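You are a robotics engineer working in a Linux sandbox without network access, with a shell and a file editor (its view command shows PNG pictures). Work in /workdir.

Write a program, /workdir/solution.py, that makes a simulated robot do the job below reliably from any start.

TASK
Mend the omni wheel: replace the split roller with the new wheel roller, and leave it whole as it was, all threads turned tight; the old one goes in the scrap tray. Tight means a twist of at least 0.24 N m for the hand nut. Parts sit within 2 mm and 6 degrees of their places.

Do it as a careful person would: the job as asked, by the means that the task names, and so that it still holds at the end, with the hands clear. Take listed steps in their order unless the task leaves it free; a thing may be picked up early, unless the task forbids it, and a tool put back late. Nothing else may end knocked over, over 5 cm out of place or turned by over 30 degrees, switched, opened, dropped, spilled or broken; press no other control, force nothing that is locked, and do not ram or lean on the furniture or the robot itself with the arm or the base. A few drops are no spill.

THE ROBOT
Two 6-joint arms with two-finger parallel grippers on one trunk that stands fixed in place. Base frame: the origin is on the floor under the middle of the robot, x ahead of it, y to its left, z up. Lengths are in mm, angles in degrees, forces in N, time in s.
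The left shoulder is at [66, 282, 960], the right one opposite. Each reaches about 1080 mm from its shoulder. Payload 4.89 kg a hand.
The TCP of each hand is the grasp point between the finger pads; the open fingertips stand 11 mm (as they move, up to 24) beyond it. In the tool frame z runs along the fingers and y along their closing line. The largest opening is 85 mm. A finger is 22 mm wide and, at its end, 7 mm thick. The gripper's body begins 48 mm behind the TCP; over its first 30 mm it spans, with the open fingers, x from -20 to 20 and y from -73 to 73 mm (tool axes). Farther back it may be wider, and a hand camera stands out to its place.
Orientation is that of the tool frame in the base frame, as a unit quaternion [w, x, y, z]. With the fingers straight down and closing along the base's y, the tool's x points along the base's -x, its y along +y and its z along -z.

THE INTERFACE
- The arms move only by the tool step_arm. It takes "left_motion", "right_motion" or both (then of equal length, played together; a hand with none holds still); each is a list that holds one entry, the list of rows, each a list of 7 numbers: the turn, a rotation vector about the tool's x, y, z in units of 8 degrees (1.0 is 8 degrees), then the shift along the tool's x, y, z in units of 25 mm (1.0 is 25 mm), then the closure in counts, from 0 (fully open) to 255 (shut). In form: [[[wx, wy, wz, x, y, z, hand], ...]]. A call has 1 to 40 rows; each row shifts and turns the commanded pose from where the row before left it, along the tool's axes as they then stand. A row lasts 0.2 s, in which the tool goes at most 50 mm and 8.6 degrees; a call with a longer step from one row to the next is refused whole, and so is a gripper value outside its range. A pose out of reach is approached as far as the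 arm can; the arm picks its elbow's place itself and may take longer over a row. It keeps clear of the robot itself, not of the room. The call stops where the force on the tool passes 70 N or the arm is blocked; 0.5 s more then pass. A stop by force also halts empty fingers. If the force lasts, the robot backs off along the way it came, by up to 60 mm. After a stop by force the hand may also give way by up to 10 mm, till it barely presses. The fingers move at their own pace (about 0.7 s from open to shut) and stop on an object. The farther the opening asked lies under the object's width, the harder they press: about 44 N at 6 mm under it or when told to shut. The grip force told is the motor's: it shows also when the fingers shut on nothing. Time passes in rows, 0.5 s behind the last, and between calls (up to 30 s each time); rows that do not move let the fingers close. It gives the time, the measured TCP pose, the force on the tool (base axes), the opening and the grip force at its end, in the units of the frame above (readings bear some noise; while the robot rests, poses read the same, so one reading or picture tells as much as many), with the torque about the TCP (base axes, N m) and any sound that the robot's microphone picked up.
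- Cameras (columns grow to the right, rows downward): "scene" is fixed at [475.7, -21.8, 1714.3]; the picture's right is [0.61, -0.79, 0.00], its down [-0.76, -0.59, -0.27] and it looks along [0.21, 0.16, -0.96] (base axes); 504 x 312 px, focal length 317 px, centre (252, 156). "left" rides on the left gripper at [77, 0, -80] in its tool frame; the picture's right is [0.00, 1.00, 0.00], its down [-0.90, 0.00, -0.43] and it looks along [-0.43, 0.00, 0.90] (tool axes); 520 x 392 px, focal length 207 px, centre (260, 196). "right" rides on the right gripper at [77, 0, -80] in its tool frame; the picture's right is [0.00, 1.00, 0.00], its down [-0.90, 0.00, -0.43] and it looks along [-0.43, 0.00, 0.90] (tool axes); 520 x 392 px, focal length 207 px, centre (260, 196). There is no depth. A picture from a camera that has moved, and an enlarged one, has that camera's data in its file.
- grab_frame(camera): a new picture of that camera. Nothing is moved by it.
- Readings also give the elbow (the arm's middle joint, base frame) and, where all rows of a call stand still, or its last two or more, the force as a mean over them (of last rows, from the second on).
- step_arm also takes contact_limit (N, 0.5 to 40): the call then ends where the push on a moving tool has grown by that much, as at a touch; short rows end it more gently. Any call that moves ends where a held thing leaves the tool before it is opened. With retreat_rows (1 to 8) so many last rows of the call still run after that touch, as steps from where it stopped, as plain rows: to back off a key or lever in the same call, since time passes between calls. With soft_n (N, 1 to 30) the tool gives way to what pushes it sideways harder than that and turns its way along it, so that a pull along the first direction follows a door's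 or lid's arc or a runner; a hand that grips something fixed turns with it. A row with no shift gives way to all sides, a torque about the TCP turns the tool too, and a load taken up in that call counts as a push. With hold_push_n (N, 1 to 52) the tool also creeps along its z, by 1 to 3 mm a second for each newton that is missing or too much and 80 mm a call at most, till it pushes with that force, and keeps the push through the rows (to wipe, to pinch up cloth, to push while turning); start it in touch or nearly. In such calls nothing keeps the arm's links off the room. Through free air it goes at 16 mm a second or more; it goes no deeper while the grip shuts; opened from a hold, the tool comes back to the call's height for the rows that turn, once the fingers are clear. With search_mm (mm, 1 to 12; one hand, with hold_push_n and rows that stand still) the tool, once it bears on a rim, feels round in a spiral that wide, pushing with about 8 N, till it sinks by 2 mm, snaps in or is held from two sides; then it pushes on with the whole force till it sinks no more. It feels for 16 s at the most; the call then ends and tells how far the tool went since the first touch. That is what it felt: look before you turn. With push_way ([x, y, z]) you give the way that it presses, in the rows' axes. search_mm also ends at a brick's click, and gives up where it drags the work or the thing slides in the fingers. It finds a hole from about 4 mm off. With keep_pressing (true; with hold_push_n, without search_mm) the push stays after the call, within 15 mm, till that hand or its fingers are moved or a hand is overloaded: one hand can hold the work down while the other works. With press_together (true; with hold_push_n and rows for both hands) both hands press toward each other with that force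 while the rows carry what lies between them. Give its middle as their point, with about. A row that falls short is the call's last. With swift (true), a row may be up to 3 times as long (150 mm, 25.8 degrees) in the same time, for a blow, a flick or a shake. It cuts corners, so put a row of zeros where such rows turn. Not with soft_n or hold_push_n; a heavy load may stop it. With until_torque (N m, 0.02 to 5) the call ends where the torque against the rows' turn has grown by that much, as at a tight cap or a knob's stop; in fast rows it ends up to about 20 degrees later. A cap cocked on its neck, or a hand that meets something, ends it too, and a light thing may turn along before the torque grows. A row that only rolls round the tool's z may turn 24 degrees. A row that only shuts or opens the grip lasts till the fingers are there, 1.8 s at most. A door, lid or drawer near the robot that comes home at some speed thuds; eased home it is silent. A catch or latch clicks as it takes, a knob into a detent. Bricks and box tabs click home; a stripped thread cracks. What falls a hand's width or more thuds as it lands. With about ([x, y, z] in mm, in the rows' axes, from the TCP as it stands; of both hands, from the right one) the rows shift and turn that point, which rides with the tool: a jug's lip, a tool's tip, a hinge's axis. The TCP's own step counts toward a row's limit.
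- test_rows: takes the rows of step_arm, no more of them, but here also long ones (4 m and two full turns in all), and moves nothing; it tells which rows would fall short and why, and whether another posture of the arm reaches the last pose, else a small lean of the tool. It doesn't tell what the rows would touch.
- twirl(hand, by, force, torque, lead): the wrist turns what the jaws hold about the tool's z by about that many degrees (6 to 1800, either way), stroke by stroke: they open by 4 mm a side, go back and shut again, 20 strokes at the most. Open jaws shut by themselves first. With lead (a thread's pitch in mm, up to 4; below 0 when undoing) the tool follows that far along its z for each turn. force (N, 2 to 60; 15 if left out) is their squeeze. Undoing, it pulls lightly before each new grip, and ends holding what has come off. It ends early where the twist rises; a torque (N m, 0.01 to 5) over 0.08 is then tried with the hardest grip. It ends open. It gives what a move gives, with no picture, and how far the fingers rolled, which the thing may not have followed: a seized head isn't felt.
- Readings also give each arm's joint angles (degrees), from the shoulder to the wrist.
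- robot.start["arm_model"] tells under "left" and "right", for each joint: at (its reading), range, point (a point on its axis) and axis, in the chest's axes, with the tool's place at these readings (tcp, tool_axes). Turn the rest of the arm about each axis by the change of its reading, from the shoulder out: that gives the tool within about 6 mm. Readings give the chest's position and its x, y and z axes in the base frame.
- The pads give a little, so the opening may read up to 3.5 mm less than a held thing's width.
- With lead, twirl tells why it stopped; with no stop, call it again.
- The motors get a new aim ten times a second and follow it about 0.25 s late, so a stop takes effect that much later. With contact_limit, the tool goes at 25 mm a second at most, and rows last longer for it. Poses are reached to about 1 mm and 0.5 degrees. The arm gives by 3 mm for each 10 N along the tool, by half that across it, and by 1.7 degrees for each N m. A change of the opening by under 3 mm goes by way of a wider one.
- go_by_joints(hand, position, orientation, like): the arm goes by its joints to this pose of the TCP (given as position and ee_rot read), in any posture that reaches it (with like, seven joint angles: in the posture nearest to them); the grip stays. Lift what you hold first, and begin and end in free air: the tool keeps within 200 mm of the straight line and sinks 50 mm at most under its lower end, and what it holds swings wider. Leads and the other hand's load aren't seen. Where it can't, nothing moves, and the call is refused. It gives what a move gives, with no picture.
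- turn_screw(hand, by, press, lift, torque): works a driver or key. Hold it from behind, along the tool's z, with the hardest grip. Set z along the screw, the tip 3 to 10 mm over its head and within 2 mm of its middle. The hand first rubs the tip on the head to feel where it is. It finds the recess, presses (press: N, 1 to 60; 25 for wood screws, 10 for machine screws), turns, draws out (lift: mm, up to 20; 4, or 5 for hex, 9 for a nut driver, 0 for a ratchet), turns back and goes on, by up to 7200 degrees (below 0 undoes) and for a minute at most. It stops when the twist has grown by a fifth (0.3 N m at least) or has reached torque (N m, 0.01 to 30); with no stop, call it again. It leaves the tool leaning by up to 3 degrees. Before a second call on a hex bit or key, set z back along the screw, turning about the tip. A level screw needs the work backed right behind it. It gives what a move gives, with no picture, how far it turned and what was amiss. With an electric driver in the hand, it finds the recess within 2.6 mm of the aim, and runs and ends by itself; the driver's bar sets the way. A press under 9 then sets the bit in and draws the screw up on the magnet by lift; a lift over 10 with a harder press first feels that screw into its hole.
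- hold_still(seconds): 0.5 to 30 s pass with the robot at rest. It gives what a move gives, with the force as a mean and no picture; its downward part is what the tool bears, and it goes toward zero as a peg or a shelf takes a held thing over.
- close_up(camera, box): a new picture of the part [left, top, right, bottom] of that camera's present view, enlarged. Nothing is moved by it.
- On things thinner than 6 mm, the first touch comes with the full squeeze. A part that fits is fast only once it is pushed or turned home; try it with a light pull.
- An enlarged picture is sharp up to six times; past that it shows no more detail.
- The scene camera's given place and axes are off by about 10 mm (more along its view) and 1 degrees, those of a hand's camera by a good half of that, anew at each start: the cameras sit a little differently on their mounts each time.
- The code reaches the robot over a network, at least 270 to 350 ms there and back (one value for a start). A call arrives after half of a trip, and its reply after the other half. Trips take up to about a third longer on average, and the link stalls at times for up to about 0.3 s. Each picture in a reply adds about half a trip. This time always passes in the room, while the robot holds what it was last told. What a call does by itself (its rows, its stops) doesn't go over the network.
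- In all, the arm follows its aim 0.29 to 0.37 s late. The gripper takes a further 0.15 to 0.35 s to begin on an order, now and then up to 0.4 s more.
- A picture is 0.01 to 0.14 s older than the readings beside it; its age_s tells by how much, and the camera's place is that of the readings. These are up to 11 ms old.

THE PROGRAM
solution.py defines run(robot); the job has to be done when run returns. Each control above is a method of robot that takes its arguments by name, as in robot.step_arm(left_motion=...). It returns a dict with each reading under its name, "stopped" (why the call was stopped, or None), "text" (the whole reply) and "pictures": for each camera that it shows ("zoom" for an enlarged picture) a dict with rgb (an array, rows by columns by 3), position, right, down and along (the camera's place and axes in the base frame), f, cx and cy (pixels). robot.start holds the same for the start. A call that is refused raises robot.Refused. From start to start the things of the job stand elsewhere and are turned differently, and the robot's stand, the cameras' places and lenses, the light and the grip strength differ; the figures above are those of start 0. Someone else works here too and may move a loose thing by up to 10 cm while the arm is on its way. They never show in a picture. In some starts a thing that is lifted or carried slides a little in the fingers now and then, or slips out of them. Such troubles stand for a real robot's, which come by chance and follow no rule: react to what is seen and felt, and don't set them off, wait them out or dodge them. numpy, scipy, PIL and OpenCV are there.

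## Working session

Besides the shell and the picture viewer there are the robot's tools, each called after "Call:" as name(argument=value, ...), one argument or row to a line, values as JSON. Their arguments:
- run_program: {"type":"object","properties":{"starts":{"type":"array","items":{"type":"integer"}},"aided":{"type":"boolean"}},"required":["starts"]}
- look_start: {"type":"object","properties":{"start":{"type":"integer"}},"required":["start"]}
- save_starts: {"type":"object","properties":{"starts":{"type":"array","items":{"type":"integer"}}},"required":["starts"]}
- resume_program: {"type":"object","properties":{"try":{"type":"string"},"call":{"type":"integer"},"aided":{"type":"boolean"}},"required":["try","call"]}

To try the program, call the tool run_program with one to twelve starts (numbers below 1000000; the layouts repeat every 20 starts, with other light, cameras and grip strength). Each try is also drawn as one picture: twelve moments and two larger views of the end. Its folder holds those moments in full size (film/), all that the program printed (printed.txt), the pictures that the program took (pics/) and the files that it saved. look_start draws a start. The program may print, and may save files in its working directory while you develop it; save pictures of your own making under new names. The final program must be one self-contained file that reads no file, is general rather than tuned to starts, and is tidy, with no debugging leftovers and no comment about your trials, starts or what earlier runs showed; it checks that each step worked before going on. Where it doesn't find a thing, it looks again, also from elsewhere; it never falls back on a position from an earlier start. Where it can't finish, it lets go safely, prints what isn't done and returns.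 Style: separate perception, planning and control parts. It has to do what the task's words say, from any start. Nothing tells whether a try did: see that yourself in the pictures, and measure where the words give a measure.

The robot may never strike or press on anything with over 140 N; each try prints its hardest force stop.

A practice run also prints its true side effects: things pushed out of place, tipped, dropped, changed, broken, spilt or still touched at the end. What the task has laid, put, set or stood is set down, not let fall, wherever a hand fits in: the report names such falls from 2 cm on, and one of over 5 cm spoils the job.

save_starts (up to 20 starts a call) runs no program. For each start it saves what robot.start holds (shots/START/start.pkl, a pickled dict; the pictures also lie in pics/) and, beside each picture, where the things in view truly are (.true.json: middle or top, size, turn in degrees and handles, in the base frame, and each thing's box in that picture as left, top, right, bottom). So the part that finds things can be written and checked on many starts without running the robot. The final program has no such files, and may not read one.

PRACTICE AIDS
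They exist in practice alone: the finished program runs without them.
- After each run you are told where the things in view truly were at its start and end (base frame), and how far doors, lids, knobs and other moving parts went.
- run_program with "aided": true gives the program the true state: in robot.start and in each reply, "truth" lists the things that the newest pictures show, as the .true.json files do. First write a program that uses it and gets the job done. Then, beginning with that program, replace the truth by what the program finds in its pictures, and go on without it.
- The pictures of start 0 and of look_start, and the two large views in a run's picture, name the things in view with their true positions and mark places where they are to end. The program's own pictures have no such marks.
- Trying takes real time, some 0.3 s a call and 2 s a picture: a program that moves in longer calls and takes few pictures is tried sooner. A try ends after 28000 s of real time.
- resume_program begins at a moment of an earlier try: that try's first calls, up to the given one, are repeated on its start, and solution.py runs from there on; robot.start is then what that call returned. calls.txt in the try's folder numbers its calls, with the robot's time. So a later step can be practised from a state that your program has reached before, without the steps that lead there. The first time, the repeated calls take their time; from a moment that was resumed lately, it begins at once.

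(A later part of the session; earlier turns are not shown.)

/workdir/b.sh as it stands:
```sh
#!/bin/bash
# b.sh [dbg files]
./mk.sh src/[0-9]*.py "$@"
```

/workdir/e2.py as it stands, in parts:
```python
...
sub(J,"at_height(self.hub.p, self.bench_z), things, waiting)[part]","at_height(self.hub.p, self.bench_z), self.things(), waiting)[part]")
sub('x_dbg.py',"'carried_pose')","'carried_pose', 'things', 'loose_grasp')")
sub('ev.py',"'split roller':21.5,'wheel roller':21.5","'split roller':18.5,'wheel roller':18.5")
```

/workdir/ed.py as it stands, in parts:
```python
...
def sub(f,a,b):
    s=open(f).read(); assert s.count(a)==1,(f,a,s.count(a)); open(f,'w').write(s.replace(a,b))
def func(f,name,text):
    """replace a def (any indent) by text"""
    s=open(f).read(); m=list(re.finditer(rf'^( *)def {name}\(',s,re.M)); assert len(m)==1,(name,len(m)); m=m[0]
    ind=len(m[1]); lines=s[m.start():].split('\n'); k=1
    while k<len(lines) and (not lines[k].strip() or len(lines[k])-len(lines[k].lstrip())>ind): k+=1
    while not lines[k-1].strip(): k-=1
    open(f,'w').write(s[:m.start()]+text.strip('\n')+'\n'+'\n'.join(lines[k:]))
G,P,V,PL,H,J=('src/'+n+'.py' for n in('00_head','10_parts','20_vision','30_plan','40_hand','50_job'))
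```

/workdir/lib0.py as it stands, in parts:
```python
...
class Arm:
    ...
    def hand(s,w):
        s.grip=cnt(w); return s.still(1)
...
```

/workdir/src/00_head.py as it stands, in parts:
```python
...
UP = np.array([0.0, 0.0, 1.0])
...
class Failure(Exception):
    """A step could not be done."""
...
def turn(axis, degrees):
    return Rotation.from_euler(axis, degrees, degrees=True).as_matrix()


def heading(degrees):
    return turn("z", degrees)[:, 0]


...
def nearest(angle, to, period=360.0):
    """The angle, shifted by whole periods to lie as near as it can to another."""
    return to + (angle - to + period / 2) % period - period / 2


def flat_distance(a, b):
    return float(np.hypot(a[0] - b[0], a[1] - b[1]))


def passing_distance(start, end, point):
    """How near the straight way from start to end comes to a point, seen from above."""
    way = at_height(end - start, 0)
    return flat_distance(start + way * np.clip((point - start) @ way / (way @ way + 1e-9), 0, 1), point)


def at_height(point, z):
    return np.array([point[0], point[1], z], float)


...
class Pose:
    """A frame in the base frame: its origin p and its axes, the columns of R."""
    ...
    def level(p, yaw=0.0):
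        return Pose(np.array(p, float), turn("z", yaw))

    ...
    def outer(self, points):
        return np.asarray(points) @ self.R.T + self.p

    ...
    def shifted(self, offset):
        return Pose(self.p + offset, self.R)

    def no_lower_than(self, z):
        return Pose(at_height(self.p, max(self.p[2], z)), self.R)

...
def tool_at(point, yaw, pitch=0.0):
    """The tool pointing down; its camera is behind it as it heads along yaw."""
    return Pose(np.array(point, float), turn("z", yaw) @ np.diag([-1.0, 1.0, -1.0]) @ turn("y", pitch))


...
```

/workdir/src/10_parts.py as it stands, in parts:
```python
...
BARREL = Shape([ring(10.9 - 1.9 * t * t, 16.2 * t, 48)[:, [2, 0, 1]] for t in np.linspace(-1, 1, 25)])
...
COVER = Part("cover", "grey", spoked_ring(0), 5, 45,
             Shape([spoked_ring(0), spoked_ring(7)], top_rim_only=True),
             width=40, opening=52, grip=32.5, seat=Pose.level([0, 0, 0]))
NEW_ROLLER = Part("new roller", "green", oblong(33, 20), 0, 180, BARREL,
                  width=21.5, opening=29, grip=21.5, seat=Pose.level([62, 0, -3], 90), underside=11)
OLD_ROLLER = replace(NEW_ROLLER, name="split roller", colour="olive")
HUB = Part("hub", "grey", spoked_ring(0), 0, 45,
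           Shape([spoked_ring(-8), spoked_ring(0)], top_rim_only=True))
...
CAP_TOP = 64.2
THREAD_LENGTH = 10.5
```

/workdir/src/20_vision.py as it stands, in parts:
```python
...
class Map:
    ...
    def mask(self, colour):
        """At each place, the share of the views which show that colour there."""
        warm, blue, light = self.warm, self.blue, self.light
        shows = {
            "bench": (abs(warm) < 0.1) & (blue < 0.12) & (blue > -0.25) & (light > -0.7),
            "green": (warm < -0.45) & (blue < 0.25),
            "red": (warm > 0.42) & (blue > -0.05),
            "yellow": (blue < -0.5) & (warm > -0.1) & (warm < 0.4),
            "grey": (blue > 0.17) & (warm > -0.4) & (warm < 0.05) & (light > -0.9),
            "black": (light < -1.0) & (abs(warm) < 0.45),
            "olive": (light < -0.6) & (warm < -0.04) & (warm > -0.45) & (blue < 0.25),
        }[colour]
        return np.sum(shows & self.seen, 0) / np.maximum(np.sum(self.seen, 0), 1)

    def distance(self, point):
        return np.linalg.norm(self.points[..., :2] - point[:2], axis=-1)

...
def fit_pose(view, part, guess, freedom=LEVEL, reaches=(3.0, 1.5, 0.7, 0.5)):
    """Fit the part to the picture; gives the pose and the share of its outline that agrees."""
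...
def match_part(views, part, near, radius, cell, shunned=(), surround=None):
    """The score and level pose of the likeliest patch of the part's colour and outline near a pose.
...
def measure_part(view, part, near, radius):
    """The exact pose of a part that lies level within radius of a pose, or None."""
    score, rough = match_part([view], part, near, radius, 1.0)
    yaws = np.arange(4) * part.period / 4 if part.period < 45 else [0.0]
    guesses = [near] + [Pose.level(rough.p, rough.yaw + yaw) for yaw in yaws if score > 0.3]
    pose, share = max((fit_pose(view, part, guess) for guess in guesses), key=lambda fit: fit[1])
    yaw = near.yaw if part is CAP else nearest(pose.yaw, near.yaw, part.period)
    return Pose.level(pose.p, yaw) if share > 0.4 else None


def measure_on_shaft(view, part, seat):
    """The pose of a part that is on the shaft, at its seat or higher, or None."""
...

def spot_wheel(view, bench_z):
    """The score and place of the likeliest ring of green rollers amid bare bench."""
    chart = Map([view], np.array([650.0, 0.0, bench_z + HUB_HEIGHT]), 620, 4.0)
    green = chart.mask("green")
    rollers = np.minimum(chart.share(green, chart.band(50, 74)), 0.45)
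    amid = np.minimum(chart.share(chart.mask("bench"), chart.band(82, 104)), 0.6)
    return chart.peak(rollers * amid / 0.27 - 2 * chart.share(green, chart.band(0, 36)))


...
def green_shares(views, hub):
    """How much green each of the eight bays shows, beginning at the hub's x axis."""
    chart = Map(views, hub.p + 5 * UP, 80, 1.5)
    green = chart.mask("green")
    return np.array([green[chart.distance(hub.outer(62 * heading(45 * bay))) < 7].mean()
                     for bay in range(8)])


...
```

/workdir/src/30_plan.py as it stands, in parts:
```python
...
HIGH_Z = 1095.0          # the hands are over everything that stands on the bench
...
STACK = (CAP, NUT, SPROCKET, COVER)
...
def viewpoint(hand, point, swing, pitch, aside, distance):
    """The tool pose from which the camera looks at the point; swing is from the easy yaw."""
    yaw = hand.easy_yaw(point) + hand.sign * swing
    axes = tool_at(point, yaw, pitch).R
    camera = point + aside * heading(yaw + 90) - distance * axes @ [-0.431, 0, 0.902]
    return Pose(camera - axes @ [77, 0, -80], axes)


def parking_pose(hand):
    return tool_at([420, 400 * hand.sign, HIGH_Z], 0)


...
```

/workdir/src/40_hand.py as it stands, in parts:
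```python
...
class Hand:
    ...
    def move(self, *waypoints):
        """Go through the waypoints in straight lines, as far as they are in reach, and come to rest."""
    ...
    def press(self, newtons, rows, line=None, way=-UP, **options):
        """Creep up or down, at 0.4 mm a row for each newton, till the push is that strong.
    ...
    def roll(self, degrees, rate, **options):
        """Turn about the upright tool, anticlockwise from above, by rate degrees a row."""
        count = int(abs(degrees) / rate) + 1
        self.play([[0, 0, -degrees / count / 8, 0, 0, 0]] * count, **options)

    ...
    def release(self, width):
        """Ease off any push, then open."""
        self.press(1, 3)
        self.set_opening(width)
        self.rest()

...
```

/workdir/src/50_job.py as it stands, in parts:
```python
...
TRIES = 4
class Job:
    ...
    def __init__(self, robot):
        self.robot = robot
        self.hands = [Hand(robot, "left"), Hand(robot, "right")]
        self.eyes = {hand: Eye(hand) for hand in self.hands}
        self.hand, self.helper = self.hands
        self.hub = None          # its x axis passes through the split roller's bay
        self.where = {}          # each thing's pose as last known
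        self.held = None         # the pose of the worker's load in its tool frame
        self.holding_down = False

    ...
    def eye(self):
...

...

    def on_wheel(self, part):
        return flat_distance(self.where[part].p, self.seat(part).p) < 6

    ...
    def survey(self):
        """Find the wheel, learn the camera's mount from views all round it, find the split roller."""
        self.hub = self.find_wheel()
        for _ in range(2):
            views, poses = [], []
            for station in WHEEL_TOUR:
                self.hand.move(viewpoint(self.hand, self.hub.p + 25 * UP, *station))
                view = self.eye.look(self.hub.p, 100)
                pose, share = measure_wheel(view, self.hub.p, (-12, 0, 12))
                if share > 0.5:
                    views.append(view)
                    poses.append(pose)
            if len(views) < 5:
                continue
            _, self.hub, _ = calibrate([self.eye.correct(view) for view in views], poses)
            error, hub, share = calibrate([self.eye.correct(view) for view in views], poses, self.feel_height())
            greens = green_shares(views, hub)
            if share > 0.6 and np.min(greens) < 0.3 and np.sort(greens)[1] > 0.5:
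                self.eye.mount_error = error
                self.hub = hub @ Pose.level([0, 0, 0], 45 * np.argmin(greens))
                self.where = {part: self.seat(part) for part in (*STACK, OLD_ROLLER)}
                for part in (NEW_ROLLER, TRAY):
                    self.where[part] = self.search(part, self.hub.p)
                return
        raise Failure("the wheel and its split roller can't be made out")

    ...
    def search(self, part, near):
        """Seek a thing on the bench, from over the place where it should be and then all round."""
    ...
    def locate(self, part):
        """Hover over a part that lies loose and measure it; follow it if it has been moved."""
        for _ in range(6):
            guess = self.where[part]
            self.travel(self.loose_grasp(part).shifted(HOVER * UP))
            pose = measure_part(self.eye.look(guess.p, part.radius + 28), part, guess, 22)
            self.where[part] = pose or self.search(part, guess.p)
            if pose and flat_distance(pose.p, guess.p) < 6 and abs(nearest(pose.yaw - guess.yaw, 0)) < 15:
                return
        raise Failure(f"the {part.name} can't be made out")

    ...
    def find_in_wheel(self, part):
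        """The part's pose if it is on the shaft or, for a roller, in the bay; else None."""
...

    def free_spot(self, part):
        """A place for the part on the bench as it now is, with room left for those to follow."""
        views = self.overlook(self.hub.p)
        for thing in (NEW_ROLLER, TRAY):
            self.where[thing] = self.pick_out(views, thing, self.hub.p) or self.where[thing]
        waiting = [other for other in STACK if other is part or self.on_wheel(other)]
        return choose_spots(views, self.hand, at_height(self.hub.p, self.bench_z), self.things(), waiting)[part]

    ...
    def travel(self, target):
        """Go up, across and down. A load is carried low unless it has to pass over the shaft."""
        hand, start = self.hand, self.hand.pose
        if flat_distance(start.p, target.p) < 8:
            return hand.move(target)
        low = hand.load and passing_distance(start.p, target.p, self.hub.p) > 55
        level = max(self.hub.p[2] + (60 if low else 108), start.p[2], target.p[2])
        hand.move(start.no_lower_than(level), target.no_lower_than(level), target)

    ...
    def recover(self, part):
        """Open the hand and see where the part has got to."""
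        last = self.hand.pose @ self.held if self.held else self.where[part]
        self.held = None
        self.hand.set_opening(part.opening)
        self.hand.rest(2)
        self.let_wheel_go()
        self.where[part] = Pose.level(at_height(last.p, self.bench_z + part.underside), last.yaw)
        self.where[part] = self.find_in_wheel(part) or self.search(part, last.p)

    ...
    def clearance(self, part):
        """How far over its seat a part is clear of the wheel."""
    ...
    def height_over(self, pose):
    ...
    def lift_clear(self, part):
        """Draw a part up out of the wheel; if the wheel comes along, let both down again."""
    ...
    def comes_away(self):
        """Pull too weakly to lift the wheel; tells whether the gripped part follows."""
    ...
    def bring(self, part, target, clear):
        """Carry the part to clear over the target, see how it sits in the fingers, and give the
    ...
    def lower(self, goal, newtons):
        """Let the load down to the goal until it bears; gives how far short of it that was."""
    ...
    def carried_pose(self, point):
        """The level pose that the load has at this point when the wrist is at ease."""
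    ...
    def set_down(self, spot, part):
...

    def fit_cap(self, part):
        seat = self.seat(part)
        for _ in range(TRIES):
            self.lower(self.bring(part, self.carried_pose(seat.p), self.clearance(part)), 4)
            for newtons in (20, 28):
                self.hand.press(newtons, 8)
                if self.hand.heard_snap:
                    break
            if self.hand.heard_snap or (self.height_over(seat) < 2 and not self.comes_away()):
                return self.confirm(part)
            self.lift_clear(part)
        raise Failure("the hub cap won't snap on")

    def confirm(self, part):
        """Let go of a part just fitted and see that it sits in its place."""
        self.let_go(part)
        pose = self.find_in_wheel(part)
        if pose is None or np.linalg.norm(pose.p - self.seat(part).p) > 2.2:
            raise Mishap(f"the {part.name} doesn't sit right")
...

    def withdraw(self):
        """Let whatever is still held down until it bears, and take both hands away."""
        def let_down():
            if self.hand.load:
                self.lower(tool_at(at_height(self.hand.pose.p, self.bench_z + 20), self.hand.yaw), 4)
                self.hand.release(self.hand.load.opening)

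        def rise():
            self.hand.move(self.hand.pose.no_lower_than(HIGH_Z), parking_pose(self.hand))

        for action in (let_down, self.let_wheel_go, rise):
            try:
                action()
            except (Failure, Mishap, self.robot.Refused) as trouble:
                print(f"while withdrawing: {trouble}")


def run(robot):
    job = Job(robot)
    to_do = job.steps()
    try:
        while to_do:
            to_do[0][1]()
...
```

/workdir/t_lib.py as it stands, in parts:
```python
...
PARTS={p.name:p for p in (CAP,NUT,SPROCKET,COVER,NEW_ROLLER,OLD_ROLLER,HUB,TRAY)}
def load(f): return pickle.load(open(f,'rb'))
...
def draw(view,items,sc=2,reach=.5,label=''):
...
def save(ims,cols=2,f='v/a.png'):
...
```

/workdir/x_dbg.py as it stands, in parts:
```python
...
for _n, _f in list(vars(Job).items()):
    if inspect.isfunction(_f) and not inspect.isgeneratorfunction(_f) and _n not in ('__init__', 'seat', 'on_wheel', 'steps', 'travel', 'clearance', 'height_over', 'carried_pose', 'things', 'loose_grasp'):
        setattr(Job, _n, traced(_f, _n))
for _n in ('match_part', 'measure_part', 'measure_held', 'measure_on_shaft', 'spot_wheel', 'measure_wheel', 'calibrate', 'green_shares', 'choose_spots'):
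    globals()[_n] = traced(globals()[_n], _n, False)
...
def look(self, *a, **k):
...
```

```bash
cd /workdir && cat ed.py && cat > t11.py <<'EOF'
exec(open('t_lib.py').read())
import json
def on_top(views, part, hub):
    rollers = [(hub.outer(62 * heading(45 * bay)), 14) for bay in range(1, 8)] if part.shape is BARREL else []
    return [match_part(views, part, hub.shifted((height + part.underside) * UP), 80, 1.5, rollers) for height in range(0, 25, 4)]
for d in sorted(glob.glob('runs/023_*')):
    if not os.path.exists(d+'/drops.json'): continue
    for r in json.load(open(d+'/drops.json')):
        part=PARTS[r['part']]; t=r['true']
        if part is COVER or not t: continue
        hub=Pose.level(r['hub'][:3],r['hub'][3])
        views=[V(d[5:],n) for n in r['views'][2:5]]
        t0=time.time(); f=on_top(views,part,hub); s,p=max(f,key=lambda x:x[0])
        c=np.array(t['centre'])
        print(d[9:],f"{part.name:13s} true r{flat_distance(c,hub.p):4.0f} z{c[2]-767:4.0f} t{t['tilt']:4.0f} | score {s:.2f} z{p.p[2]-hub.p[2]:3.0f} off {flat_distance(p.p,c):5.1f}",np.array([x[0] for x in f]).round(2),f'{time.time()-t0:.1f}s')
EOF
python t11.py
```

```text
import re
def sub(f,a,b):
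    s=open(f).read(); assert s.count(a)==1,(f,a,s.count(a)); open(f,'w').write(s.replace(a,b))
def func(f,name,text):
    """replace a def (any indent) by text"""
    s=open(f).read(); m=list(re.finditer(rf'^( *)def {name}\(',s,re.M)); assert len(m)==1,(name,len(m)); m=m[0]
    ind=len(m[1]); lines=s[m.start():].split('\n'); k=1
    while k<len(lines) and (not lines[k].strip() or len(lines[k])-len(lines[k].lstrip())>ind): k+=1
    while not lines[k-1].strip(): k-=1
    open(f,'w').write(s[:m.start()]+text.strip('\n')+'\n'+'\n'.join(lines[k:]))
G,P,V,PL,H,J=('src/'+n+'.py' for n in('00_head','10_parts','20_vision','30_plan','40_hand','50_job'))
start82 hub cap       true r  47 z  10 t 155 | score 0.92 z  4 off   1.9 [0.84 0.92 0.9  0.78 0.63 0.49 0.33] 0.3s
start82 hand nut      true r  51 z  14 t   0 | score 0.79 z  8 off   1.5 [0.66 0.76 0.79 0.74 0.64 0.53 0.41] 0.4s
start82 sprocket      true r 108 z -19 t   0 | score 0.27 z  0 off 106.7 [0.27 0.26 0.26 0.24 0.23 0.21 0.21] 0.4s
start82 split roller  true r 157 z -16 t  49 | score 0.25 z 11 off 166.5 [0.25 0.21 0.19 0.15 0.16 0.14 0.16] 0.9s
start83 hub cap       true r 147 z -20 t   0 | score 0.00 z 20 off 164.0 [0. 0. 0. 0. 0. 0. 0.] 0.3s
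start83 hand nut      true r  53 z  14 t   1 | score 0.57 z  8 off   0.5 [0.49 0.56 0.57 0.53 0.45 0.36 0.28] 0.4s
start83 sprocket      true r 188 z -19 t   0 | score 0.23 z  0 off 196.6 [0.23 0.21 0.2  0.19 0.18 0.17 0.16] 0.4s
start83 split roller  true r  48 z  11 t  43 | score 0.74 z 11 off   1.0 [0.74 0.72 0.64 0.56 0.46 0.38 0.33] 0.8s
start84 hub cap       true r 131 z -20 t   0 | score 0.07 z 24 off  51.1 [0.   0.   0.   0.   0.01 0.05 0.07] 0.3s
start84 hand nut      true r  59 z  15 t 179 | score 0.57 z  4 off   0.2 [0.54 0.57 0.54 0.48 0.39 0.31 0.23] 0.3s
start84 sprocket      true r  22 z  34 t  62 | score 0.47 z 20 off  11.2 [0.46 0.47 0.46 0.46 0.47 0.47 0.47] 0.4s
start85 hub cap       true r 129 z -20 t 180 | score 0.10 z 24 off 161.1 [0.   0.   0.02 0.04 0.06 0.1  0.1 ] 0.4s
start85 hand nut      true r  49 z  14 t   0 | score 0.30 z  0 off   3.3 [0.3  0.29 0.29 0.27 0.23 0.18 0.16] 0.3s
start85 sprocket      true r 119 z -19 t 180 | score 0.19 z  4 off  83.9 [0.17 0.19 0.18 0.17 0.15 0.13 0.11] 0.5s
start86 hub cap       true r  46 z   5 t  66 | score 0.79 z  0 off   1.3 [0.79 0.75 0.73 0.66 0.57 0.49 0.45] 0.4s
start86 hand nut      true r  65 z  14 t   1 | score 0.77 z  8 off   1.7 [0.74 0.77 0.77 0.75 0.7  0.63 0.56] 0.4s
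start86 sprocket      true r 117 z -19 t 180 | score 0.23 z  4 off 142.2 [0.22 0.23 0.23 0.23 0.21 0.2  0.17] 0.4s
start86 split roller  true r  19 z  11 t 176 | score 0.58 z 11 off   3.0 [0.58 0.57 0.56 0.54 0.51 0.5  0.48] 0.9s
start87 hub cap       true r  46 z   4 t  72 | score 0.79 z  4 off   0.6 [0.76 0.79 0.75 0.72 0.65 0.58 0.49] 0.3s
start87 hand nut      true r  53 z  14 t   0 | score 0.73 z  8 off   0.2 [0.63 0.71 0.73 0.69 0.62 0.54 0.45] 0.4s
start87 sprocket      true r 125 z -19 t 180 | score 0.22 z  4 off 150.8 [0.22 0.22 0.21 0.21 0.21 0.2  0.2 ] 0.4s
start87 split roller  true r  30 z  11 t  41 | score 0.65 z 11 off   0.9 [0.65 0.6  0.55 0.48 0.44 0.39 0.35] 0.9s
start88 hub cap       true r  43 z  14 t   0 | score 0.86 z  8 off   1.1 [0.77 0.85 0.86 0.8  0.7  0.59 0.47] 0.3s
start88 hand nut      true r  57 z  14 t   1 | score 0.63 z  8 off   0.4 [0.57 0.62 0.63 0.59 0.52 0.43 0.34] 0.4s
start88 sprocket      true r  25 z  34 t  56 | score 0.51 z 20 off   0.9 [0.44 0.44 0.45 0.48 0.51 0.51 0.49] 0.4s
start89 hub cap       true r 194 z -20 t   0 | score 0.00 z  4 off 260.4 [0. 0. 0. 0. 0. 0. 0.] 0.3s
start89 hand nut      true r 110 z -20 t 180 | score 0.12 z 24 off  41.1 [0.09 0.08 0.09 0.08 0.08 0.11 0.12] 0.4s
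start89 sprocket      true r  26 z  33 t  56 | score 0.53 z 24 off   5.2 [0.42 0.43 0.45 0.47 0.5  0.52 0.53] 0.4s
start90 hub cap       true r 148 z -20 t 180 | score 0.12 z 24 off 219.8 [0.   0.   0.   0.   0.03 0.07 0.12] 0.3s
start90 hand nut      true r 131 z -20 t 180 | score 0.15 z 24 off  55.8 [0.03 0.05 0.07 0.1  0.13 0.13 0.15] 0.4s
start90 sprocket      true r  40 z  21 t  14 | score 0.58 z  8 off   3.4 [0.57 0.58 0.58 0.56 0.52 0.47 0.44] 0.4s
start91 hub cap       true r  77 z -16 t  90 | score 0.28 z  0 off   1.3 [0.28 0.25 0.2  0.17 0.18 0.18 0.18] 0.3s
start91 hand nut      true r 162 z -20 t   0 | score 0.00 z 12 off 135.8 [0. 0. 0. 0. 0. 0. 0.] 0.3s
start91 sprocket      true r  60 z  15 t   1 | score 0.80 z  4 off   1.9 [0.78 0.8  0.79 0.76 0.72 0.68 0.65] 0.5s
```

```bash
cd /workdir && cat > t12.py <<'EOF'
exec(open('t_lib.py').read())
import json
ims=[]
for s,name in [(82,'hub cap'),(86,'hub cap'),(87,'hub cap'),(85,'hub cap'),(85,'hand nut'),(84,'hand nut'),(89,'hand nut'),(91,'hand nut'),(84,'sprocket'),(88,'sprocket'),(90,'sprocket'),(86,'sprocket')]:
    d=f'023_start{s}'
    r=[r for r in json.load(open(f'runs/{d}/drops.json')) if r['part']==name][0]
    im=draw(V(d,r['views'][6]),[],0.65,label=f"{s} {name} t{r['true']['tilt']}")
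    ims.append(im)
save(ims,4)
EOF
python t12.py
```

```text
(no output)
```

View /workdir/v/a.png

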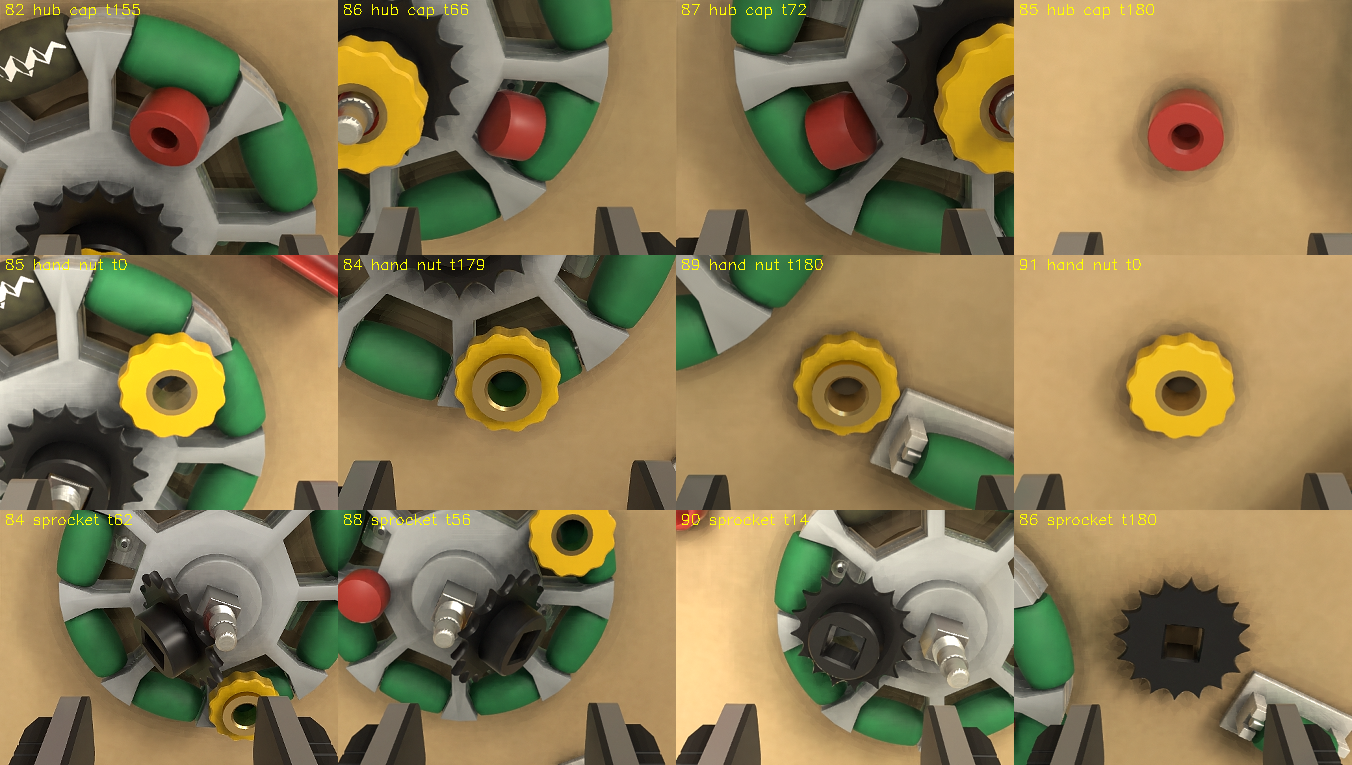

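```bash
cd /workdir && python - <<'EOF'
from ed import *
sub(V,'"yellow": (blue < -0.5) & (warm > -0.1) & (warm < 0.4),','"yellow": (blue < -0.5) & (warm > -0.25) & (warm < 0.4),')
EOF
cat > t11.py <<'EOF'
exec(open('t_lib.py').read())
import json
def on_top(views, part, hub):
    shunned = [(hub.p, 0.5 * part.radius + 6)]
    if part is NEW_ROLLER: shunned += [(hub.outer(62 * heading(45 * bay)), 18) for bay in range(1, 8)]
    return [match_part(views, part, hub.shifted((height + part.underside) * UP), 70 if height>=0 else 100, 1.5, shunned) for height in (-27,*range(0, 21, 4))]
for d in sorted(glob.glob('runs/023_*')):
    if not os.path.exists(d+'/drops.json'): continue
    for r in json.load(open(d+'/drops.json')):
        part=PARTS[r['part']]; t=r['true']
        if not t: continue
        hub=Pose.level(r['hub'][:3],r['hub'][3])
        views=[V(d[5:],n) for n in r['views'][2:5]]
        f=on_top(views,part,hub); s,p=max(f,key=lambda x:x[0])
        c=np.array(t['centre']); m=''
        if s>0.35:
            ms=[measure_part(V(d[5:],n),part,p,22) for n in r['views'][5:8]]
            m=[None if q is None else round(flat_distance(q.p,c),1) for q in ms]
        print(d[9:],f"{part.name:13s} true r{flat_distance(c,hub.p):4.0f} z{c[2]-767:4.0f} t{t['tilt']:4.0f} | score {s:.2f} z{p.p[2]-hub.p[2]:3.0f} off {flat_distance(p.p,c):5.1f}",np.array([x[0] for x in f]).round(2),m)
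        if part is OLD_ROLLER:
            f=on_top(views,NEW_ROLLER,hub); print('      new roller absent',np.array([x[0] for x in f]).round(2))
EOF
python t11.py | sort -k2,3 -s
```

```text
start82 cover         true r 151 z  -7 t  10 | score 0.24 z  0 off 161.0 [0.22 0.24 0.23 0.22 0.2  0.2  0.19] 
start83 cover         true r 149 z -18 t   0 | score 0.24 z-27 off 118.3 [0.24 0.24 0.22 0.2  0.2  0.18 0.17] 
start85 cover         true r  45 z  16 t   1 | score 0.72 z  8 off   0.6 [0.32 0.61 0.69 0.72 0.69 0.62 0.55] [0.5, 1.0, 0.6]
start86 cover         true r  61 z  16 t   3 | score 0.74 z  8 off   0.7 [0.31 0.67 0.73 0.74 0.69 0.63 0.55] [0.8, 0.5, None]
start87 cover         true r  97 z   5 t  20 | score 0.41 z-27 off   8.1 [0.41 0.29 0.33 0.37 0.38 0.36 0.36] [None, None, None]
start91 cover         true r  78 z  10 t  25 | score 0.40 z  0 off  11.5 [0.37 0.4  0.4  0.39 0.38 0.39 0.39] [None, None, None]
start82 hand nut      true r  51 z  14 t   0 | score 0.80 z  8 off   1.0 [0.28 0.67 0.78 0.8  0.76 0.65 0.53] [0.5, 0.8, 0.3]
start83 hand nut      true r  53 z  14 t   1 | score 0.75 z  8 off   0.7 [0.25 0.59 0.71 0.75 0.72 0.63 0.51] [0.7, 0.5, 0.4]
start84 hand nut      true r  59 z  15 t 179 | score 0.59 z  4 off   0.8 [0.3  0.55 0.59 0.54 0.48 0.4  0.32] [1.0, 0.8, 0.8]
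start85 hand nut      true r  49 z  14 t   0 | score 0.52 z  8 off   0.7 [0.26 0.44 0.5  0.52 0.48 0.42 0.34] [0.5, 0.4, 0.6]
start86 hand nut      true r  65 z  14 t   1 | score 0.79 z  4 off   1.0 [0.31 0.75 0.79 0.78 0.74 0.68 0.62] [2.0, 1.8, None]
start87 hand nut      true r  53 z  14 t   0 | score 0.73 z  8 off   0.8 [0.31 0.63 0.71 0.73 0.7  0.63 0.54] [0.4, 0.6, 0.7]
start88 hand nut      true r  57 z  14 t   1 | score 0.63 z  8 off   1.4 [0.32 0.58 0.62 0.63 0.6  0.53 0.44] [0.6, 0.8, 0.6]
start89 hand nut      true r 110 z -20 t 180 | score 0.29 z-27 off  10.1 [0.29 0.02 0.03 0.04 0.05 0.04 0.04] 
start90 hand nut      true r 131 z -20 t 180 | score 0.09 z 20 off  61.1 [0.   0.   0.   0.01 0.04 0.06 0.09] 
start91 hand nut      true r 162 z -20 t   0 | score 0.00 z-27 off 107.4 [0. 0. 0. 0. 0. 0. 0.] 
start82 hub cap       true r  47 z  10 t 155 | score 0.92 z  4 off   0.6 [0.28 0.85 0.92 0.89 0.79 0.64 0.49] [None, None, 1.0]
start83 hub cap       true r 147 z -20 t   0 | score 0.00 z-27 off 177.7 [0. 0. 0. 0. 0. 0. 0.] 
start84 hub cap       true r 131 z -20 t   0 | score 0.00 z-27 off 160.4 [0. 0. 0. 0. 0. 0. 0.] 
start85 hub cap       true r 129 z -20 t 180 | score 0.02 z 20 off 193.7 [0.   0.   0.   0.   0.   0.   0.02] 
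start86 hub cap       true r  46 z   5 t  66 | score 0.79 z  0 off   2.5 [0.27 0.79 0.76 0.72 0.66 0.57 0.48] [None, None, None]
start87 hub cap       true r  46 z   4 t  72 | score 0.80 z  0 off   0.9 [0.32 0.8  0.77 0.76 0.7  0.65 0.56] [None, None, None]
start88 hub cap       true r  43 z  14 t   0 | score 0.87 z  8 off   0.1 [0.25 0.77 0.84 0.87 0.8  0.7  0.59] [1.0, 1.0, 0.3]
start89 hub cap       true r 194 z -20 t   0 | score 0.00 z-27 off 263.8 [0. 0. 0. 0. 0. 0. 0.] 
start90 hub cap       true r 148 z -20 t 180 | score 0.00 z-27 off 144.6 [0. 0. 0. 0. 0. 0. 0.] 
start91 hub cap       true r  77 z -16 t  90 | score 0.40 z-27 off   4.8 [0.4  0.13 0.1  0.08 0.08 0.1  0.15] [None, None, None]
      new roller absent [0.29 0.26 0.24 0.24 0.24 0.22 0.26]
      new roller absent [0.29 0.25 0.25 0.23 0.23 0.24 0.28]
      new roller absent [0.26 0.24 0.22 0.22 0.22 0.22 0.26]
      new roller absent [0.32 0.32 0.3  0.27 0.25 0.24 0.25]
start82 split roller  true r 157 z -16 t  49 | score 0.24 z-16 off 190.4 [0.24 0.23 0.21 0.17 0.17 0.16 0.16] 
start83 split roller  true r  48 z  11 t  43 | score 0.73 z 11 off   1.3 [0.32 0.73 0.72 0.66 0.55 0.46 0.39] [0.4, None, None]
start86 split roller  true r  19 z  11 t 176 | score 0.58 z 15 off   1.4 [0.31 0.58 0.58 0.56 0.53 0.53 0.5 ] [None, 1.5, None]
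start87 split roller  true r  30 z  11 t  41 | score 0.64 z 11 off   1.1 [0.35 0.64 0.62 0.55 0.5  0.44 0.38] [0.6, 0.6, 0.3]
start82 sprocket      true r 108 z -19 t   0 | score 0.43 z-27 off   8.4 [0.43 0.27 0.27 0.25 0.24 0.23 0.22] [0.4, 0.4, 0.4]
start83 sprocket      true r 188 z -19 t   0 | score 0.24 z-27 off 194.7 [0.24 0.23 0.22 0.2  0.19 0.18 0.17] 
start84 sprocket      true r  22 z  34 t  62 | score 0.47 z 20 off  11.6 [0.31 0.47 0.46 0.46 0.47 0.46 0.47] [None, None, None]
start85 sprocket      true r 119 z -19 t 180 | score 0.21 z-27 off  65.0 [0.21 0.17 0.19 0.18 0.17 0.15 0.13] 
start86 sprocket      true r 117 z -19 t 180 | score 0.27 z-27 off 131.4 [0.27 0.22 0.23 0.24 0.22 0.21 0.19] 
start87 sprocket      true r 125 z -19 t 180 | score 0.25 z-27 off 152.3 [0.25 0.22 0.22 0.22 0.21 0.21 0.2 ] 
start88 sprocket      true r  25 z  34 t  56 | score 0.51 z 20 off   1.5 [0.29 0.44 0.44 0.46 0.48 0.5  0.51] [None, None, None]
start89 sprocket      true r  26 z  33 t  56 | score 0.52 z 20 off   5.6 [0.23 0.42 0.43 0.45 0.48 0.5  0.52] [None, None, None]
start90 sprocket      true r  40 z  21 t  14 | score 0.58 z  4 off   3.3 [0.38 0.56 0.58 0.58 0.55 0.52 0.47] [None, None, None]
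start91 sprocket      true r  60 z  15 t   1 | score 0.79 z  4 off   1.5 [0.46 0.78 0.79 0.79 0.76 0.73 0.69] [1.8, 1.3, 1.4]
```

```bash
cd /workdir && cat > t13.py <<'EOF'
exec(open('t_lib.py').read())
import json
ims=[]
for d in sorted(glob.glob('runs/023_*')):
    if not os.path.exists(d+'/drops.json'): continue
    for r in json.load(open(d+'/drops.json')):
        part=PARTS[r['part']]; t=r['true']
        if not t or part is not OLD_ROLLER: continue
        c=np.array(t['centre'])
        for n in r['views'][5:8]:
            v=V(d[5:],n)
            score,rough=match_part([v],part,Pose.level(c,0),22,1.0)
            pose,share=fit_pose(v,part,rough)
            print(d,n,t['yaw'],f"{score:.2f} {flat_distance(rough.p,c):.1f} {rough.yaw:.0f} | {share:.2f} {flat_distance(pose.p,c):.1f} {pose.yaw:.0f}")
            ims.append(draw(v,[(part,pose)],0.65))
save(ims,4)
EOF
python t13.py
```

```text
runs/023_start82 56 0.0 0.83 2.3 12 | 0.57 0.9 0
runs/023_start82 57 0.0 0.85 0.4 -12 | 0.62 0.9 0
runs/023_start82 58 0.0 0.85 2.1 0 | 0.47 1.5 0
runs/023_start83 56 -107.0 0.70 0.4 72 | 0.42 0.4 74
runs/023_start83 57 -107.0 0.83 2.1 84 | 0.21 1.6 76
runs/023_start83 58 -107.0 0.74 0.8 84 | 0.40 0.7 74
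runs/023_start86 56 -31.0 0.72 14.3 -72 | 0.18 13.0 -63
runs/023_start86 57 -31.0 0.78 3.8 -12 | 0.21 3.8 -19
runs/023_start86 58 -31.0 0.78 1.8 -24 | 0.22 1.2 -20
runs/023_start87 56 -26.0 0.68 1.7 -12 | 0.69 0.7 -26
runs/023_start87 57 -26.0 0.77 1.7 -24 | 0.65 0.6 -26
runs/023_start87 58 -26.0 0.76 1.5 -24 | 0.43 0.2 -26
```

View /workdir/v/a.png

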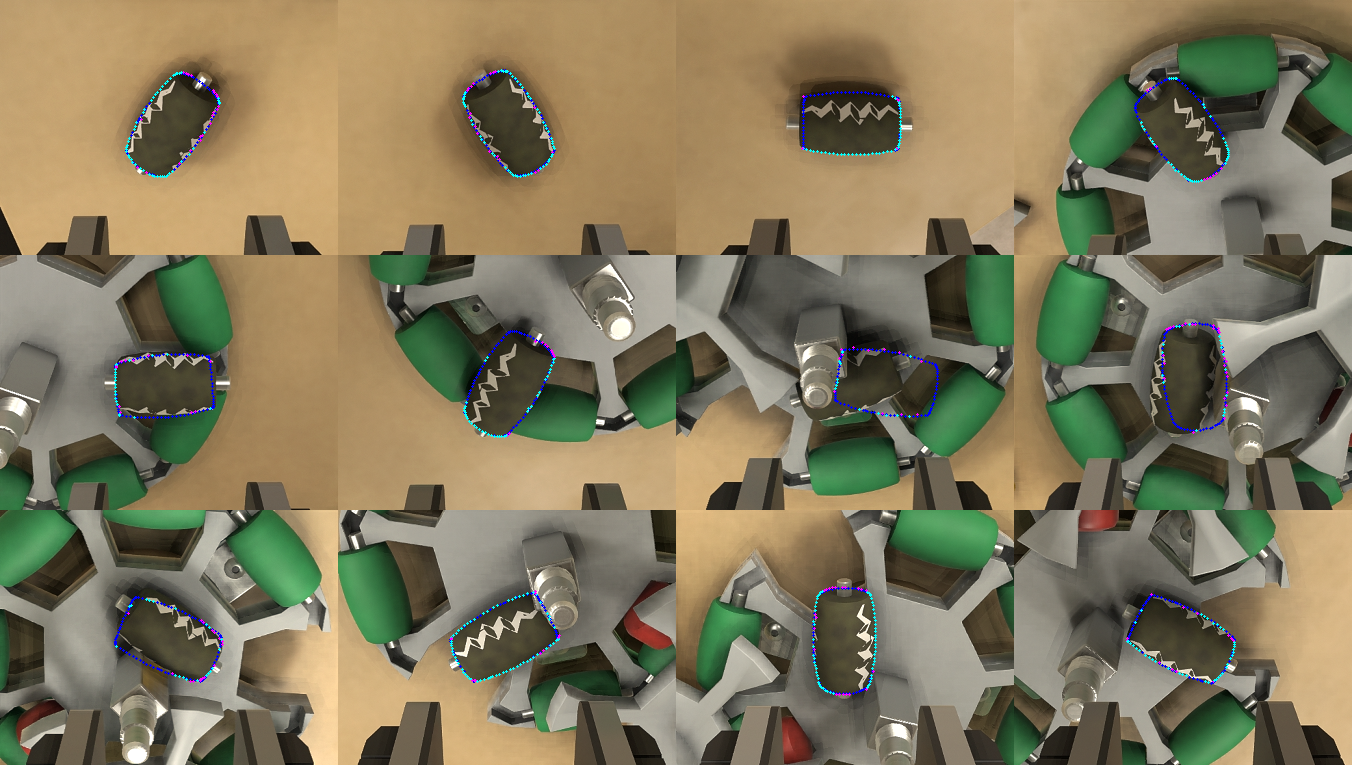

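```bash
cd /workdir && cat > t14.py <<'EOF'
exec(open('t_lib.py').read())
import json
for d in sorted(glob.glob('runs/023_*')):
    if not os.path.exists(d+'/drops.json'): continue
    for r in json.load(open(d+'/drops.json')):
        part=PARTS[r['part']]; t=r['true']
        if not t: continue
        hub=Pose.level(r['hub'][:3],r['hub'][3]); c=np.array(t['centre'])
        if flat_distance(c,hub.p)>100: continue
        out=[]
        for n in r['views'][2:5]:
            v=V(d[5:],n)
            pose,share=fit_pose(v,HUB if part in (COVER,OLD_ROLLER) else COVER,hub,reaches=(4.0,2.0,1.0,0.5))
            m=None if part.shape is BARREL else measure_on_shaft(v,part,hub@part.seat)
            out.append(f"{share:.2f} d{flat_distance(pose.p,hub.p):.1f} y{nearest(pose.yaw-hub.yaw,0):.1f} {'ONSHAFT' if m else ''}")
        print(d[9:],part.name,f"r{flat_distance(c,hub.p):.0f}",' | '.join(out))
EOF
python t14.py | sort -k2,3 -s
```

```text
start85 cover r45 0.54 d0.1 y0.1  | 0.58 d0.0 y0.1  | 0.53 d0.4 y0.0 
start86 cover r61 0.60 d0.2 y-0.2  | 0.60 d0.3 y-0.2  | 0.62 d0.2 y-0.4 
start91 cover r78 0.72 d0.3 y-0.2  | 0.72 d0.4 y-0.2  | 0.67 d0.2 y-0.2 
start87 cover r97 0.82 d0.5 y-0.1  | 0.81 d0.2 y-0.2  | 0.84 d0.2 y-0.2 
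start82 hand nut r51 0.80 d0.1 y1.7  | 0.86 d0.1 y1.8  | 0.84 d0.1 y1.8 
start83 hand nut r53 0.92 d0.6 y1.8  | 0.89 d0.5 y1.8  | 0.92 d0.4 y1.9 
start84 hand nut r59 0.88 d0.3 y1.9  | 0.94 d0.3 y1.9  | 0.90 d0.1 y1.9 
start85 hand nut r49 0.86 d0.4 y1.8  | 0.89 d0.1 y1.8  | 0.90 d0.3 y1.8 
start86 hand nut r65 0.95 d0.4 y1.9  | 0.92 d0.3 y1.9  | 0.92 d0.3 y1.9 
start87 hand nut r53 0.86 d0.2 y2.0  | 0.86 d0.1 y2.0  | 0.92 d0.2 y2.0 
start88 hand nut r57 0.86 d0.1 y1.8  | 0.85 d0.0 y1.8  | 0.84 d0.1 y1.9 
start82 hub cap r47 0.90 d0.2 y0.0  | 0.86 d0.3 y0.1  | 0.92 d0.2 y0.1 
start86 hub cap r46 0.90 d0.2 y0.0  | 0.90 d0.5 y-0.0  | 0.93 d0.4 y-0.0 
start87 hub cap r46 0.93 d0.5 y0.1  | 0.93 d0.1 y0.1  | 0.94 d0.3 y0.1 
start88 hub cap r43 0.91 d0.3 y0.1  | 0.85 d0.1 y0.1  | 0.90 d0.0 y0.1 
start91 hub cap r77 0.92 d0.2 y0.0  | 0.90 d0.3 y0.1  | 0.93 d0.1 y0.1 
start83 split roller r48 0.73 d0.3 y0.1  | 0.74 d0.3 y-0.0  | 0.74 d0.4 y-0.1 
start86 split roller r19 0.68 d0.2 y-0.1  | 0.62 d0.3 y-0.1  | 0.59 d0.3 y-0.4 
start87 split roller r30 0.78 d0.2 y0.1  | 0.80 d0.3 y-0.1  | 0.84 d0.2 y-0.1 
start84 sprocket r22 0.87 d0.6 y-0.0  | 0.84 d0.2 y-0.1  | 0.81 d0.2 y-0.1 ONSHAFT
start88 sprocket r25 0.79 d0.1 y-0.0  | 0.75 d0.3 y-0.0 ONSHAFT | 0.81 d0.4 y0.0 
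start89 sprocket r26 0.86 d0.3 y0.0  | 0.86 d0.0 y0.0  | 0.97 d0.2 y-0.0 
start90 sprocket r40 0.92 d0.4 y-0.1  | 0.85 d0.2 y-0.1  | 0.88 d0.2 y-0.1 
start91 sprocket r60 0.82 d0.2 y-0.0  | 0.88 d0.2 y0.0  | 0.92 d0.1 y0.0 
```

```bash
cd /workdir && sed -i 's/on_wheel(/mounted(/g' src/50_job.py && python - <<'EOF'
from ed import *
sub(V,'''    return Pose.level(pose.p, yaw) if share > 0.4 else None
''','''    least = 0.2 if part is OLD_ROLLER else 0.4      # its cracks break up its outline
    return Pose.level(pose.p, yaw) if share > least else None
''')
sub(V,'''def spot_wheel(view, bench_z):''','''def spot_on_top(views, part, hub, yaw):
    """The rough pose of a part that lies loose on top of the wheel, or None."""
    shunned = [(hub.p, 0.5 * part.radius + 6)]
    if part is NEW_ROLLER:
        shunned += [(bay_middle(hub, bay), 18) for bay in range(1, 8)]
    levels = [Pose.level(hub.p + (height + part.underside) * UP, yaw) for height in range(0, 21, 4)]
    score, pose = max((match_part(views, part, level, HUB.radius, 1.5, shunned) for level in levels),
                      key=lambda item: item[0])
    return pose if score > 0.45 else None


def spot_wheel(view, bench_z):''')
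sub(V,'''    return np.array([green[chart.distance(hub.outer(62 * heading(45 * bay))) < 7].mean()
                     for bay in range(8)])''','''    return np.array([green[chart.distance(bay_middle(hub, bay)) < 7].mean() for bay in range(8)])''')
sub(P,'''THREAD_LENGTH = 10.5
''','''THREAD_LENGTH = 10.5


def bay_middle(hub, bay):
    return hub.outer(turn("z", 45 * bay) @ NEW_ROLLER.seat.p)
''')
sub(J,'''    def free_spot(self, part):''','''    def find_on_top(self, part):
        """The part's pose if it has landed on top of the wheel, else None."""
        views = []
        for swing in (120, 0, -120):
            self.travel(viewpoint(self.hand, self.hub.p + 15 * UP, swing, 0, 0, 240))
            views.append(self.eye.look(self.hub.p + 5 * UP, 125))
        return spot_on_top(views, part, self.hub, self.where[part].yaw)

    def free_spot(self, part):''')
sub(J,'''        waiting = [other for other in STACK if other is part or self.mounted(other)]
''','''        waiting = [part] + [other for other in STACK if other is not part and self.mounted(other)]
''')
sub(J,'''self.find_in_wheel(part) or self.search(part, last.p)''','''self.find_in_wheel(part) or self.find_on_top(part) or self.search(part, last.p)''')
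sub(J,'''            self.where[part] = pose or self.search(part, guess.p)
''','''            if pose is None and flat_distance(guess.p, self.hub.p) <= HUB.radius:
                raise Failure(f"the {part.name} lies askew on the wheel")
            self.where[part] = pose or self.search(part, guess.p)
''')
sub(J,'passing_distance(start.p, target.p, self.hub.p) > 55','passing_distance(start.p, target.p, self.hub.p) > hand.load.radius + 40')
sub(J,'''        self.where = {}          # each''','''        self.first_yaw = None    # the hub's, as it was found
        self.where = {}          # each''')
sub(J,'''                self.where = {part: self.seat(part)''','''                self.first_yaw = self.hub.yaw
                self.where = {part: self.seat(part)''')
func(J,'fit_cap','''
    def fit_cap(self, part):
        """Push it on turned as it was, and by it take back what the nut has turned the wheel on its stand."""
        seat, at_ease = self.seat(part), self.carried_pose(self.hub.p).yaw
        target = Pose.level(seat.p, np.clip(nearest(seat.yaw, at_ease), at_ease - 160, at_ease + 160))
        for _ in range(TRIES):
            self.lower(self.bring(part, target, self.clearance(part)), 4)
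            for newtons in (20, 28):
                self.hand.press(newtons, 8)
                if self.hand.heard_snap:
                    break
            if self.hand.heard_snap or (self.height_over(seat) < 2 and not self.comes_away()):
                self.hand.press(1, 3)
                self.hand.roll(nearest(self.first_yaw - self.hub.yaw, 0), 0.7, hold_push_n=1, until_torque=0.15)
                return self.confirm(part)
            self.lift_clear(part)
        raise Failure("the hub cap won't snap on")
''')
func(J,'withdraw','''
    def withdraw(self):
        """Put down whatever is still held, and take both hands away."""
        def put_aside():
            part = self.hand.load
            if part and self.held and self.height_over(self.seat(part)) > self.clearance(part) - 3:
                self.set_down(self.free_spot(part), part)

        def let_down():
            if self.hand.load:
                self.lower(tool_at(at_height(self.hand.pose.p, self.bench_z + 20), self.hand.yaw), 4)
                self.hand.release(self.hand.load.opening)

        def rise():
            self.hand.move(self.hand.pose.no_lower_than(HIGH_Z), parking_pose(self.hand))

        for action in (put_aside, let_down, self.let_wheel_go, rise):
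            try:
                action()
            except (Failure, Mishap, self.robot.Refused) as trouble:
                print(f"while withdrawing: {trouble}")
''')
sub('x_dbg.py',"'on_wheel'","'mounted'")
sub('x_dbg.py',"'spot_wheel',","'spot_wheel', 'spot_on_top',")
EOF
./b.sh && python lint.py; cat ev.py; cat lg.py
```

```text
1396 solution.py
undefined set()
unused {'__init__', '_', '__matmul__'}
no such attr set()
longest line 116
# ev.py runprefix : one compact line of events per start
import sys,re,glob,numpy as np
NOM={'hub cap':19.0,'hand nut':19.5,'drive sprocket':22.0,'wheel cover':23.5,'split roller':21.5,'wheel roller':21.5}
for d in sorted(glob.glob(f'runs/{sys.argv[1]}_start*'),key=lambda s:int(s.split('start')[1])):
    out=[]; part=''; last=''; twist=[]
    for l in open(d+'/log.txt'):
        m=re.match(r'\s*(\d+)\s+([\d.]+) (.*)',l)
        if not m: out.append(l.strip()[:120]); continue
        n,s=m[1],m[3].strip()
        k=re.search(r'HELD (.*) intool \[(.*)\] y\S+ t(\S+)',s)
        if k:
            p=np.array(k[2].split(),float); t=float(k[3]) if 'roller' not in k[1] else 0
            if abs(p[0])>1.8 or abs(p[2]-NOM.get(k[1],0))>1.6 or t>2: out.append(f'{n}:SLID {k[1]} {p} t{k[3]}')
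        k=re.search(r'measure_held \S+ (.*) <\[(.*?)\] y\S+ t(\S+)> => <\[(.*?)\] y\S+ t(\S+)>',s)
        if k:
            dd=np.array(k[4].split(),float)-np.array(k[2].split(),float)
            if np.linalg.norm(dd)>1.8 or float(k[5])>2: out.append(f'{n}:seen {k[1]} d{dd.round(1)} t{k[5]}')
        if s.startswith('> bring'): part=s[8:].split(' <')[0]
        if s.startswith('> fit_') or s.startswith('> set_down') or s.startswith('> scrap '): last=s.split()[1]
        k=re.match(r'< lower\s+=> (\S+)',s)
        if k and part:
            v=float(k[1]); e={'fit_nut':10.3,'fit_cap':1.2}.get(last,0)
            if abs(v-e)>1.2: out.append(f'{n}:short {part} {v}')
        if s.startswith('!!'):
            msg=s.split(' ',3)[3][:70]
            if not(out and out[-1].endswith(msg)): out.append(f'{n}:!!{s.split()[1]} {msg}')
        if s.startswith('< measure_part') and s.split('=>')[1].strip().startswith('None'): out.append(f"{n}:notseen {s.split(' <')[0].split(' ',3)[3]}")
        if 'search_mm' in s: out.append(f'{n}:spiral')
        if 'REFUSED' in s: out.append(f'{n}:{s[:100]}')
        k=re.search(r'heard: ([a-z ,]+)',s)
        if k and k[1].strip().split()[0] not in('pop','snap'): out.append(f'{n}:heard {k[1][:20]}')
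        k=re.search(r'Tz=(\S+)',s)
        if k: twist.append(float(k[1]))
    print(d.split('_')[1],f'T={max(twist):.2f}',' | '.join(out))
import sys,re
# lg.py run_dir from to [level]   level 0: only events, 1: no settle rows, 2: all
d=sys.argv[1]; a,b=int(sys.argv[2]),int(sys.argv[3]); lev=int(sys.argv[4]) if len(sys.argv)>4 else 1
for l in open(f'runs/{d}/log.txt'):
    m=re.match(r'\s*(\d+)\s+([\d.]+) (.*)',l)
    if not m: print(l.rstrip()[:200]); continue
    n=int(m[1]); s=m[3].strip()
    if not a<=n<=b: continue
    if lev<2:
        if re.match(r'[<>] (overlook|pick_out|measure_hub|look_at_wheel|regrip_nut|free_spot|let_go|choose_spots|grasp|lift_clear|take|tray_view)',s) or s.startswith('< bring') or s.startswith(('> turn_nut','> lower')): continue
        if s.startswith('< match_part'): s=re.sub(r'\(\(\[.*\) bench','',s)
        if s.startswith('.') and "'hold_push_n': 1}" in s and 'STOP' not in s and 'heard' not in s: continue
    if lev<1:
        if s.startswith('.') and 'STOP' not in s and 'heard' not in s: continue
        if s.startswith(('< match_part','< turn_nut','> bring','< measure_wheel')) or (s.startswith('@') and 'TRUE' not in s): continue
    s=re.sub(r", 'push_way': \[[^\]]*\]",'',s).replace("'hold_push_n': ",'push').replace("the commanded pose now lies on the row's line, as far along as the tool got",'')
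    s=re.sub(r' +',' ',s); s=re.sub(r' \[\d+\.\ds\]','',s)
    print(n,m[2],s[:190])
```

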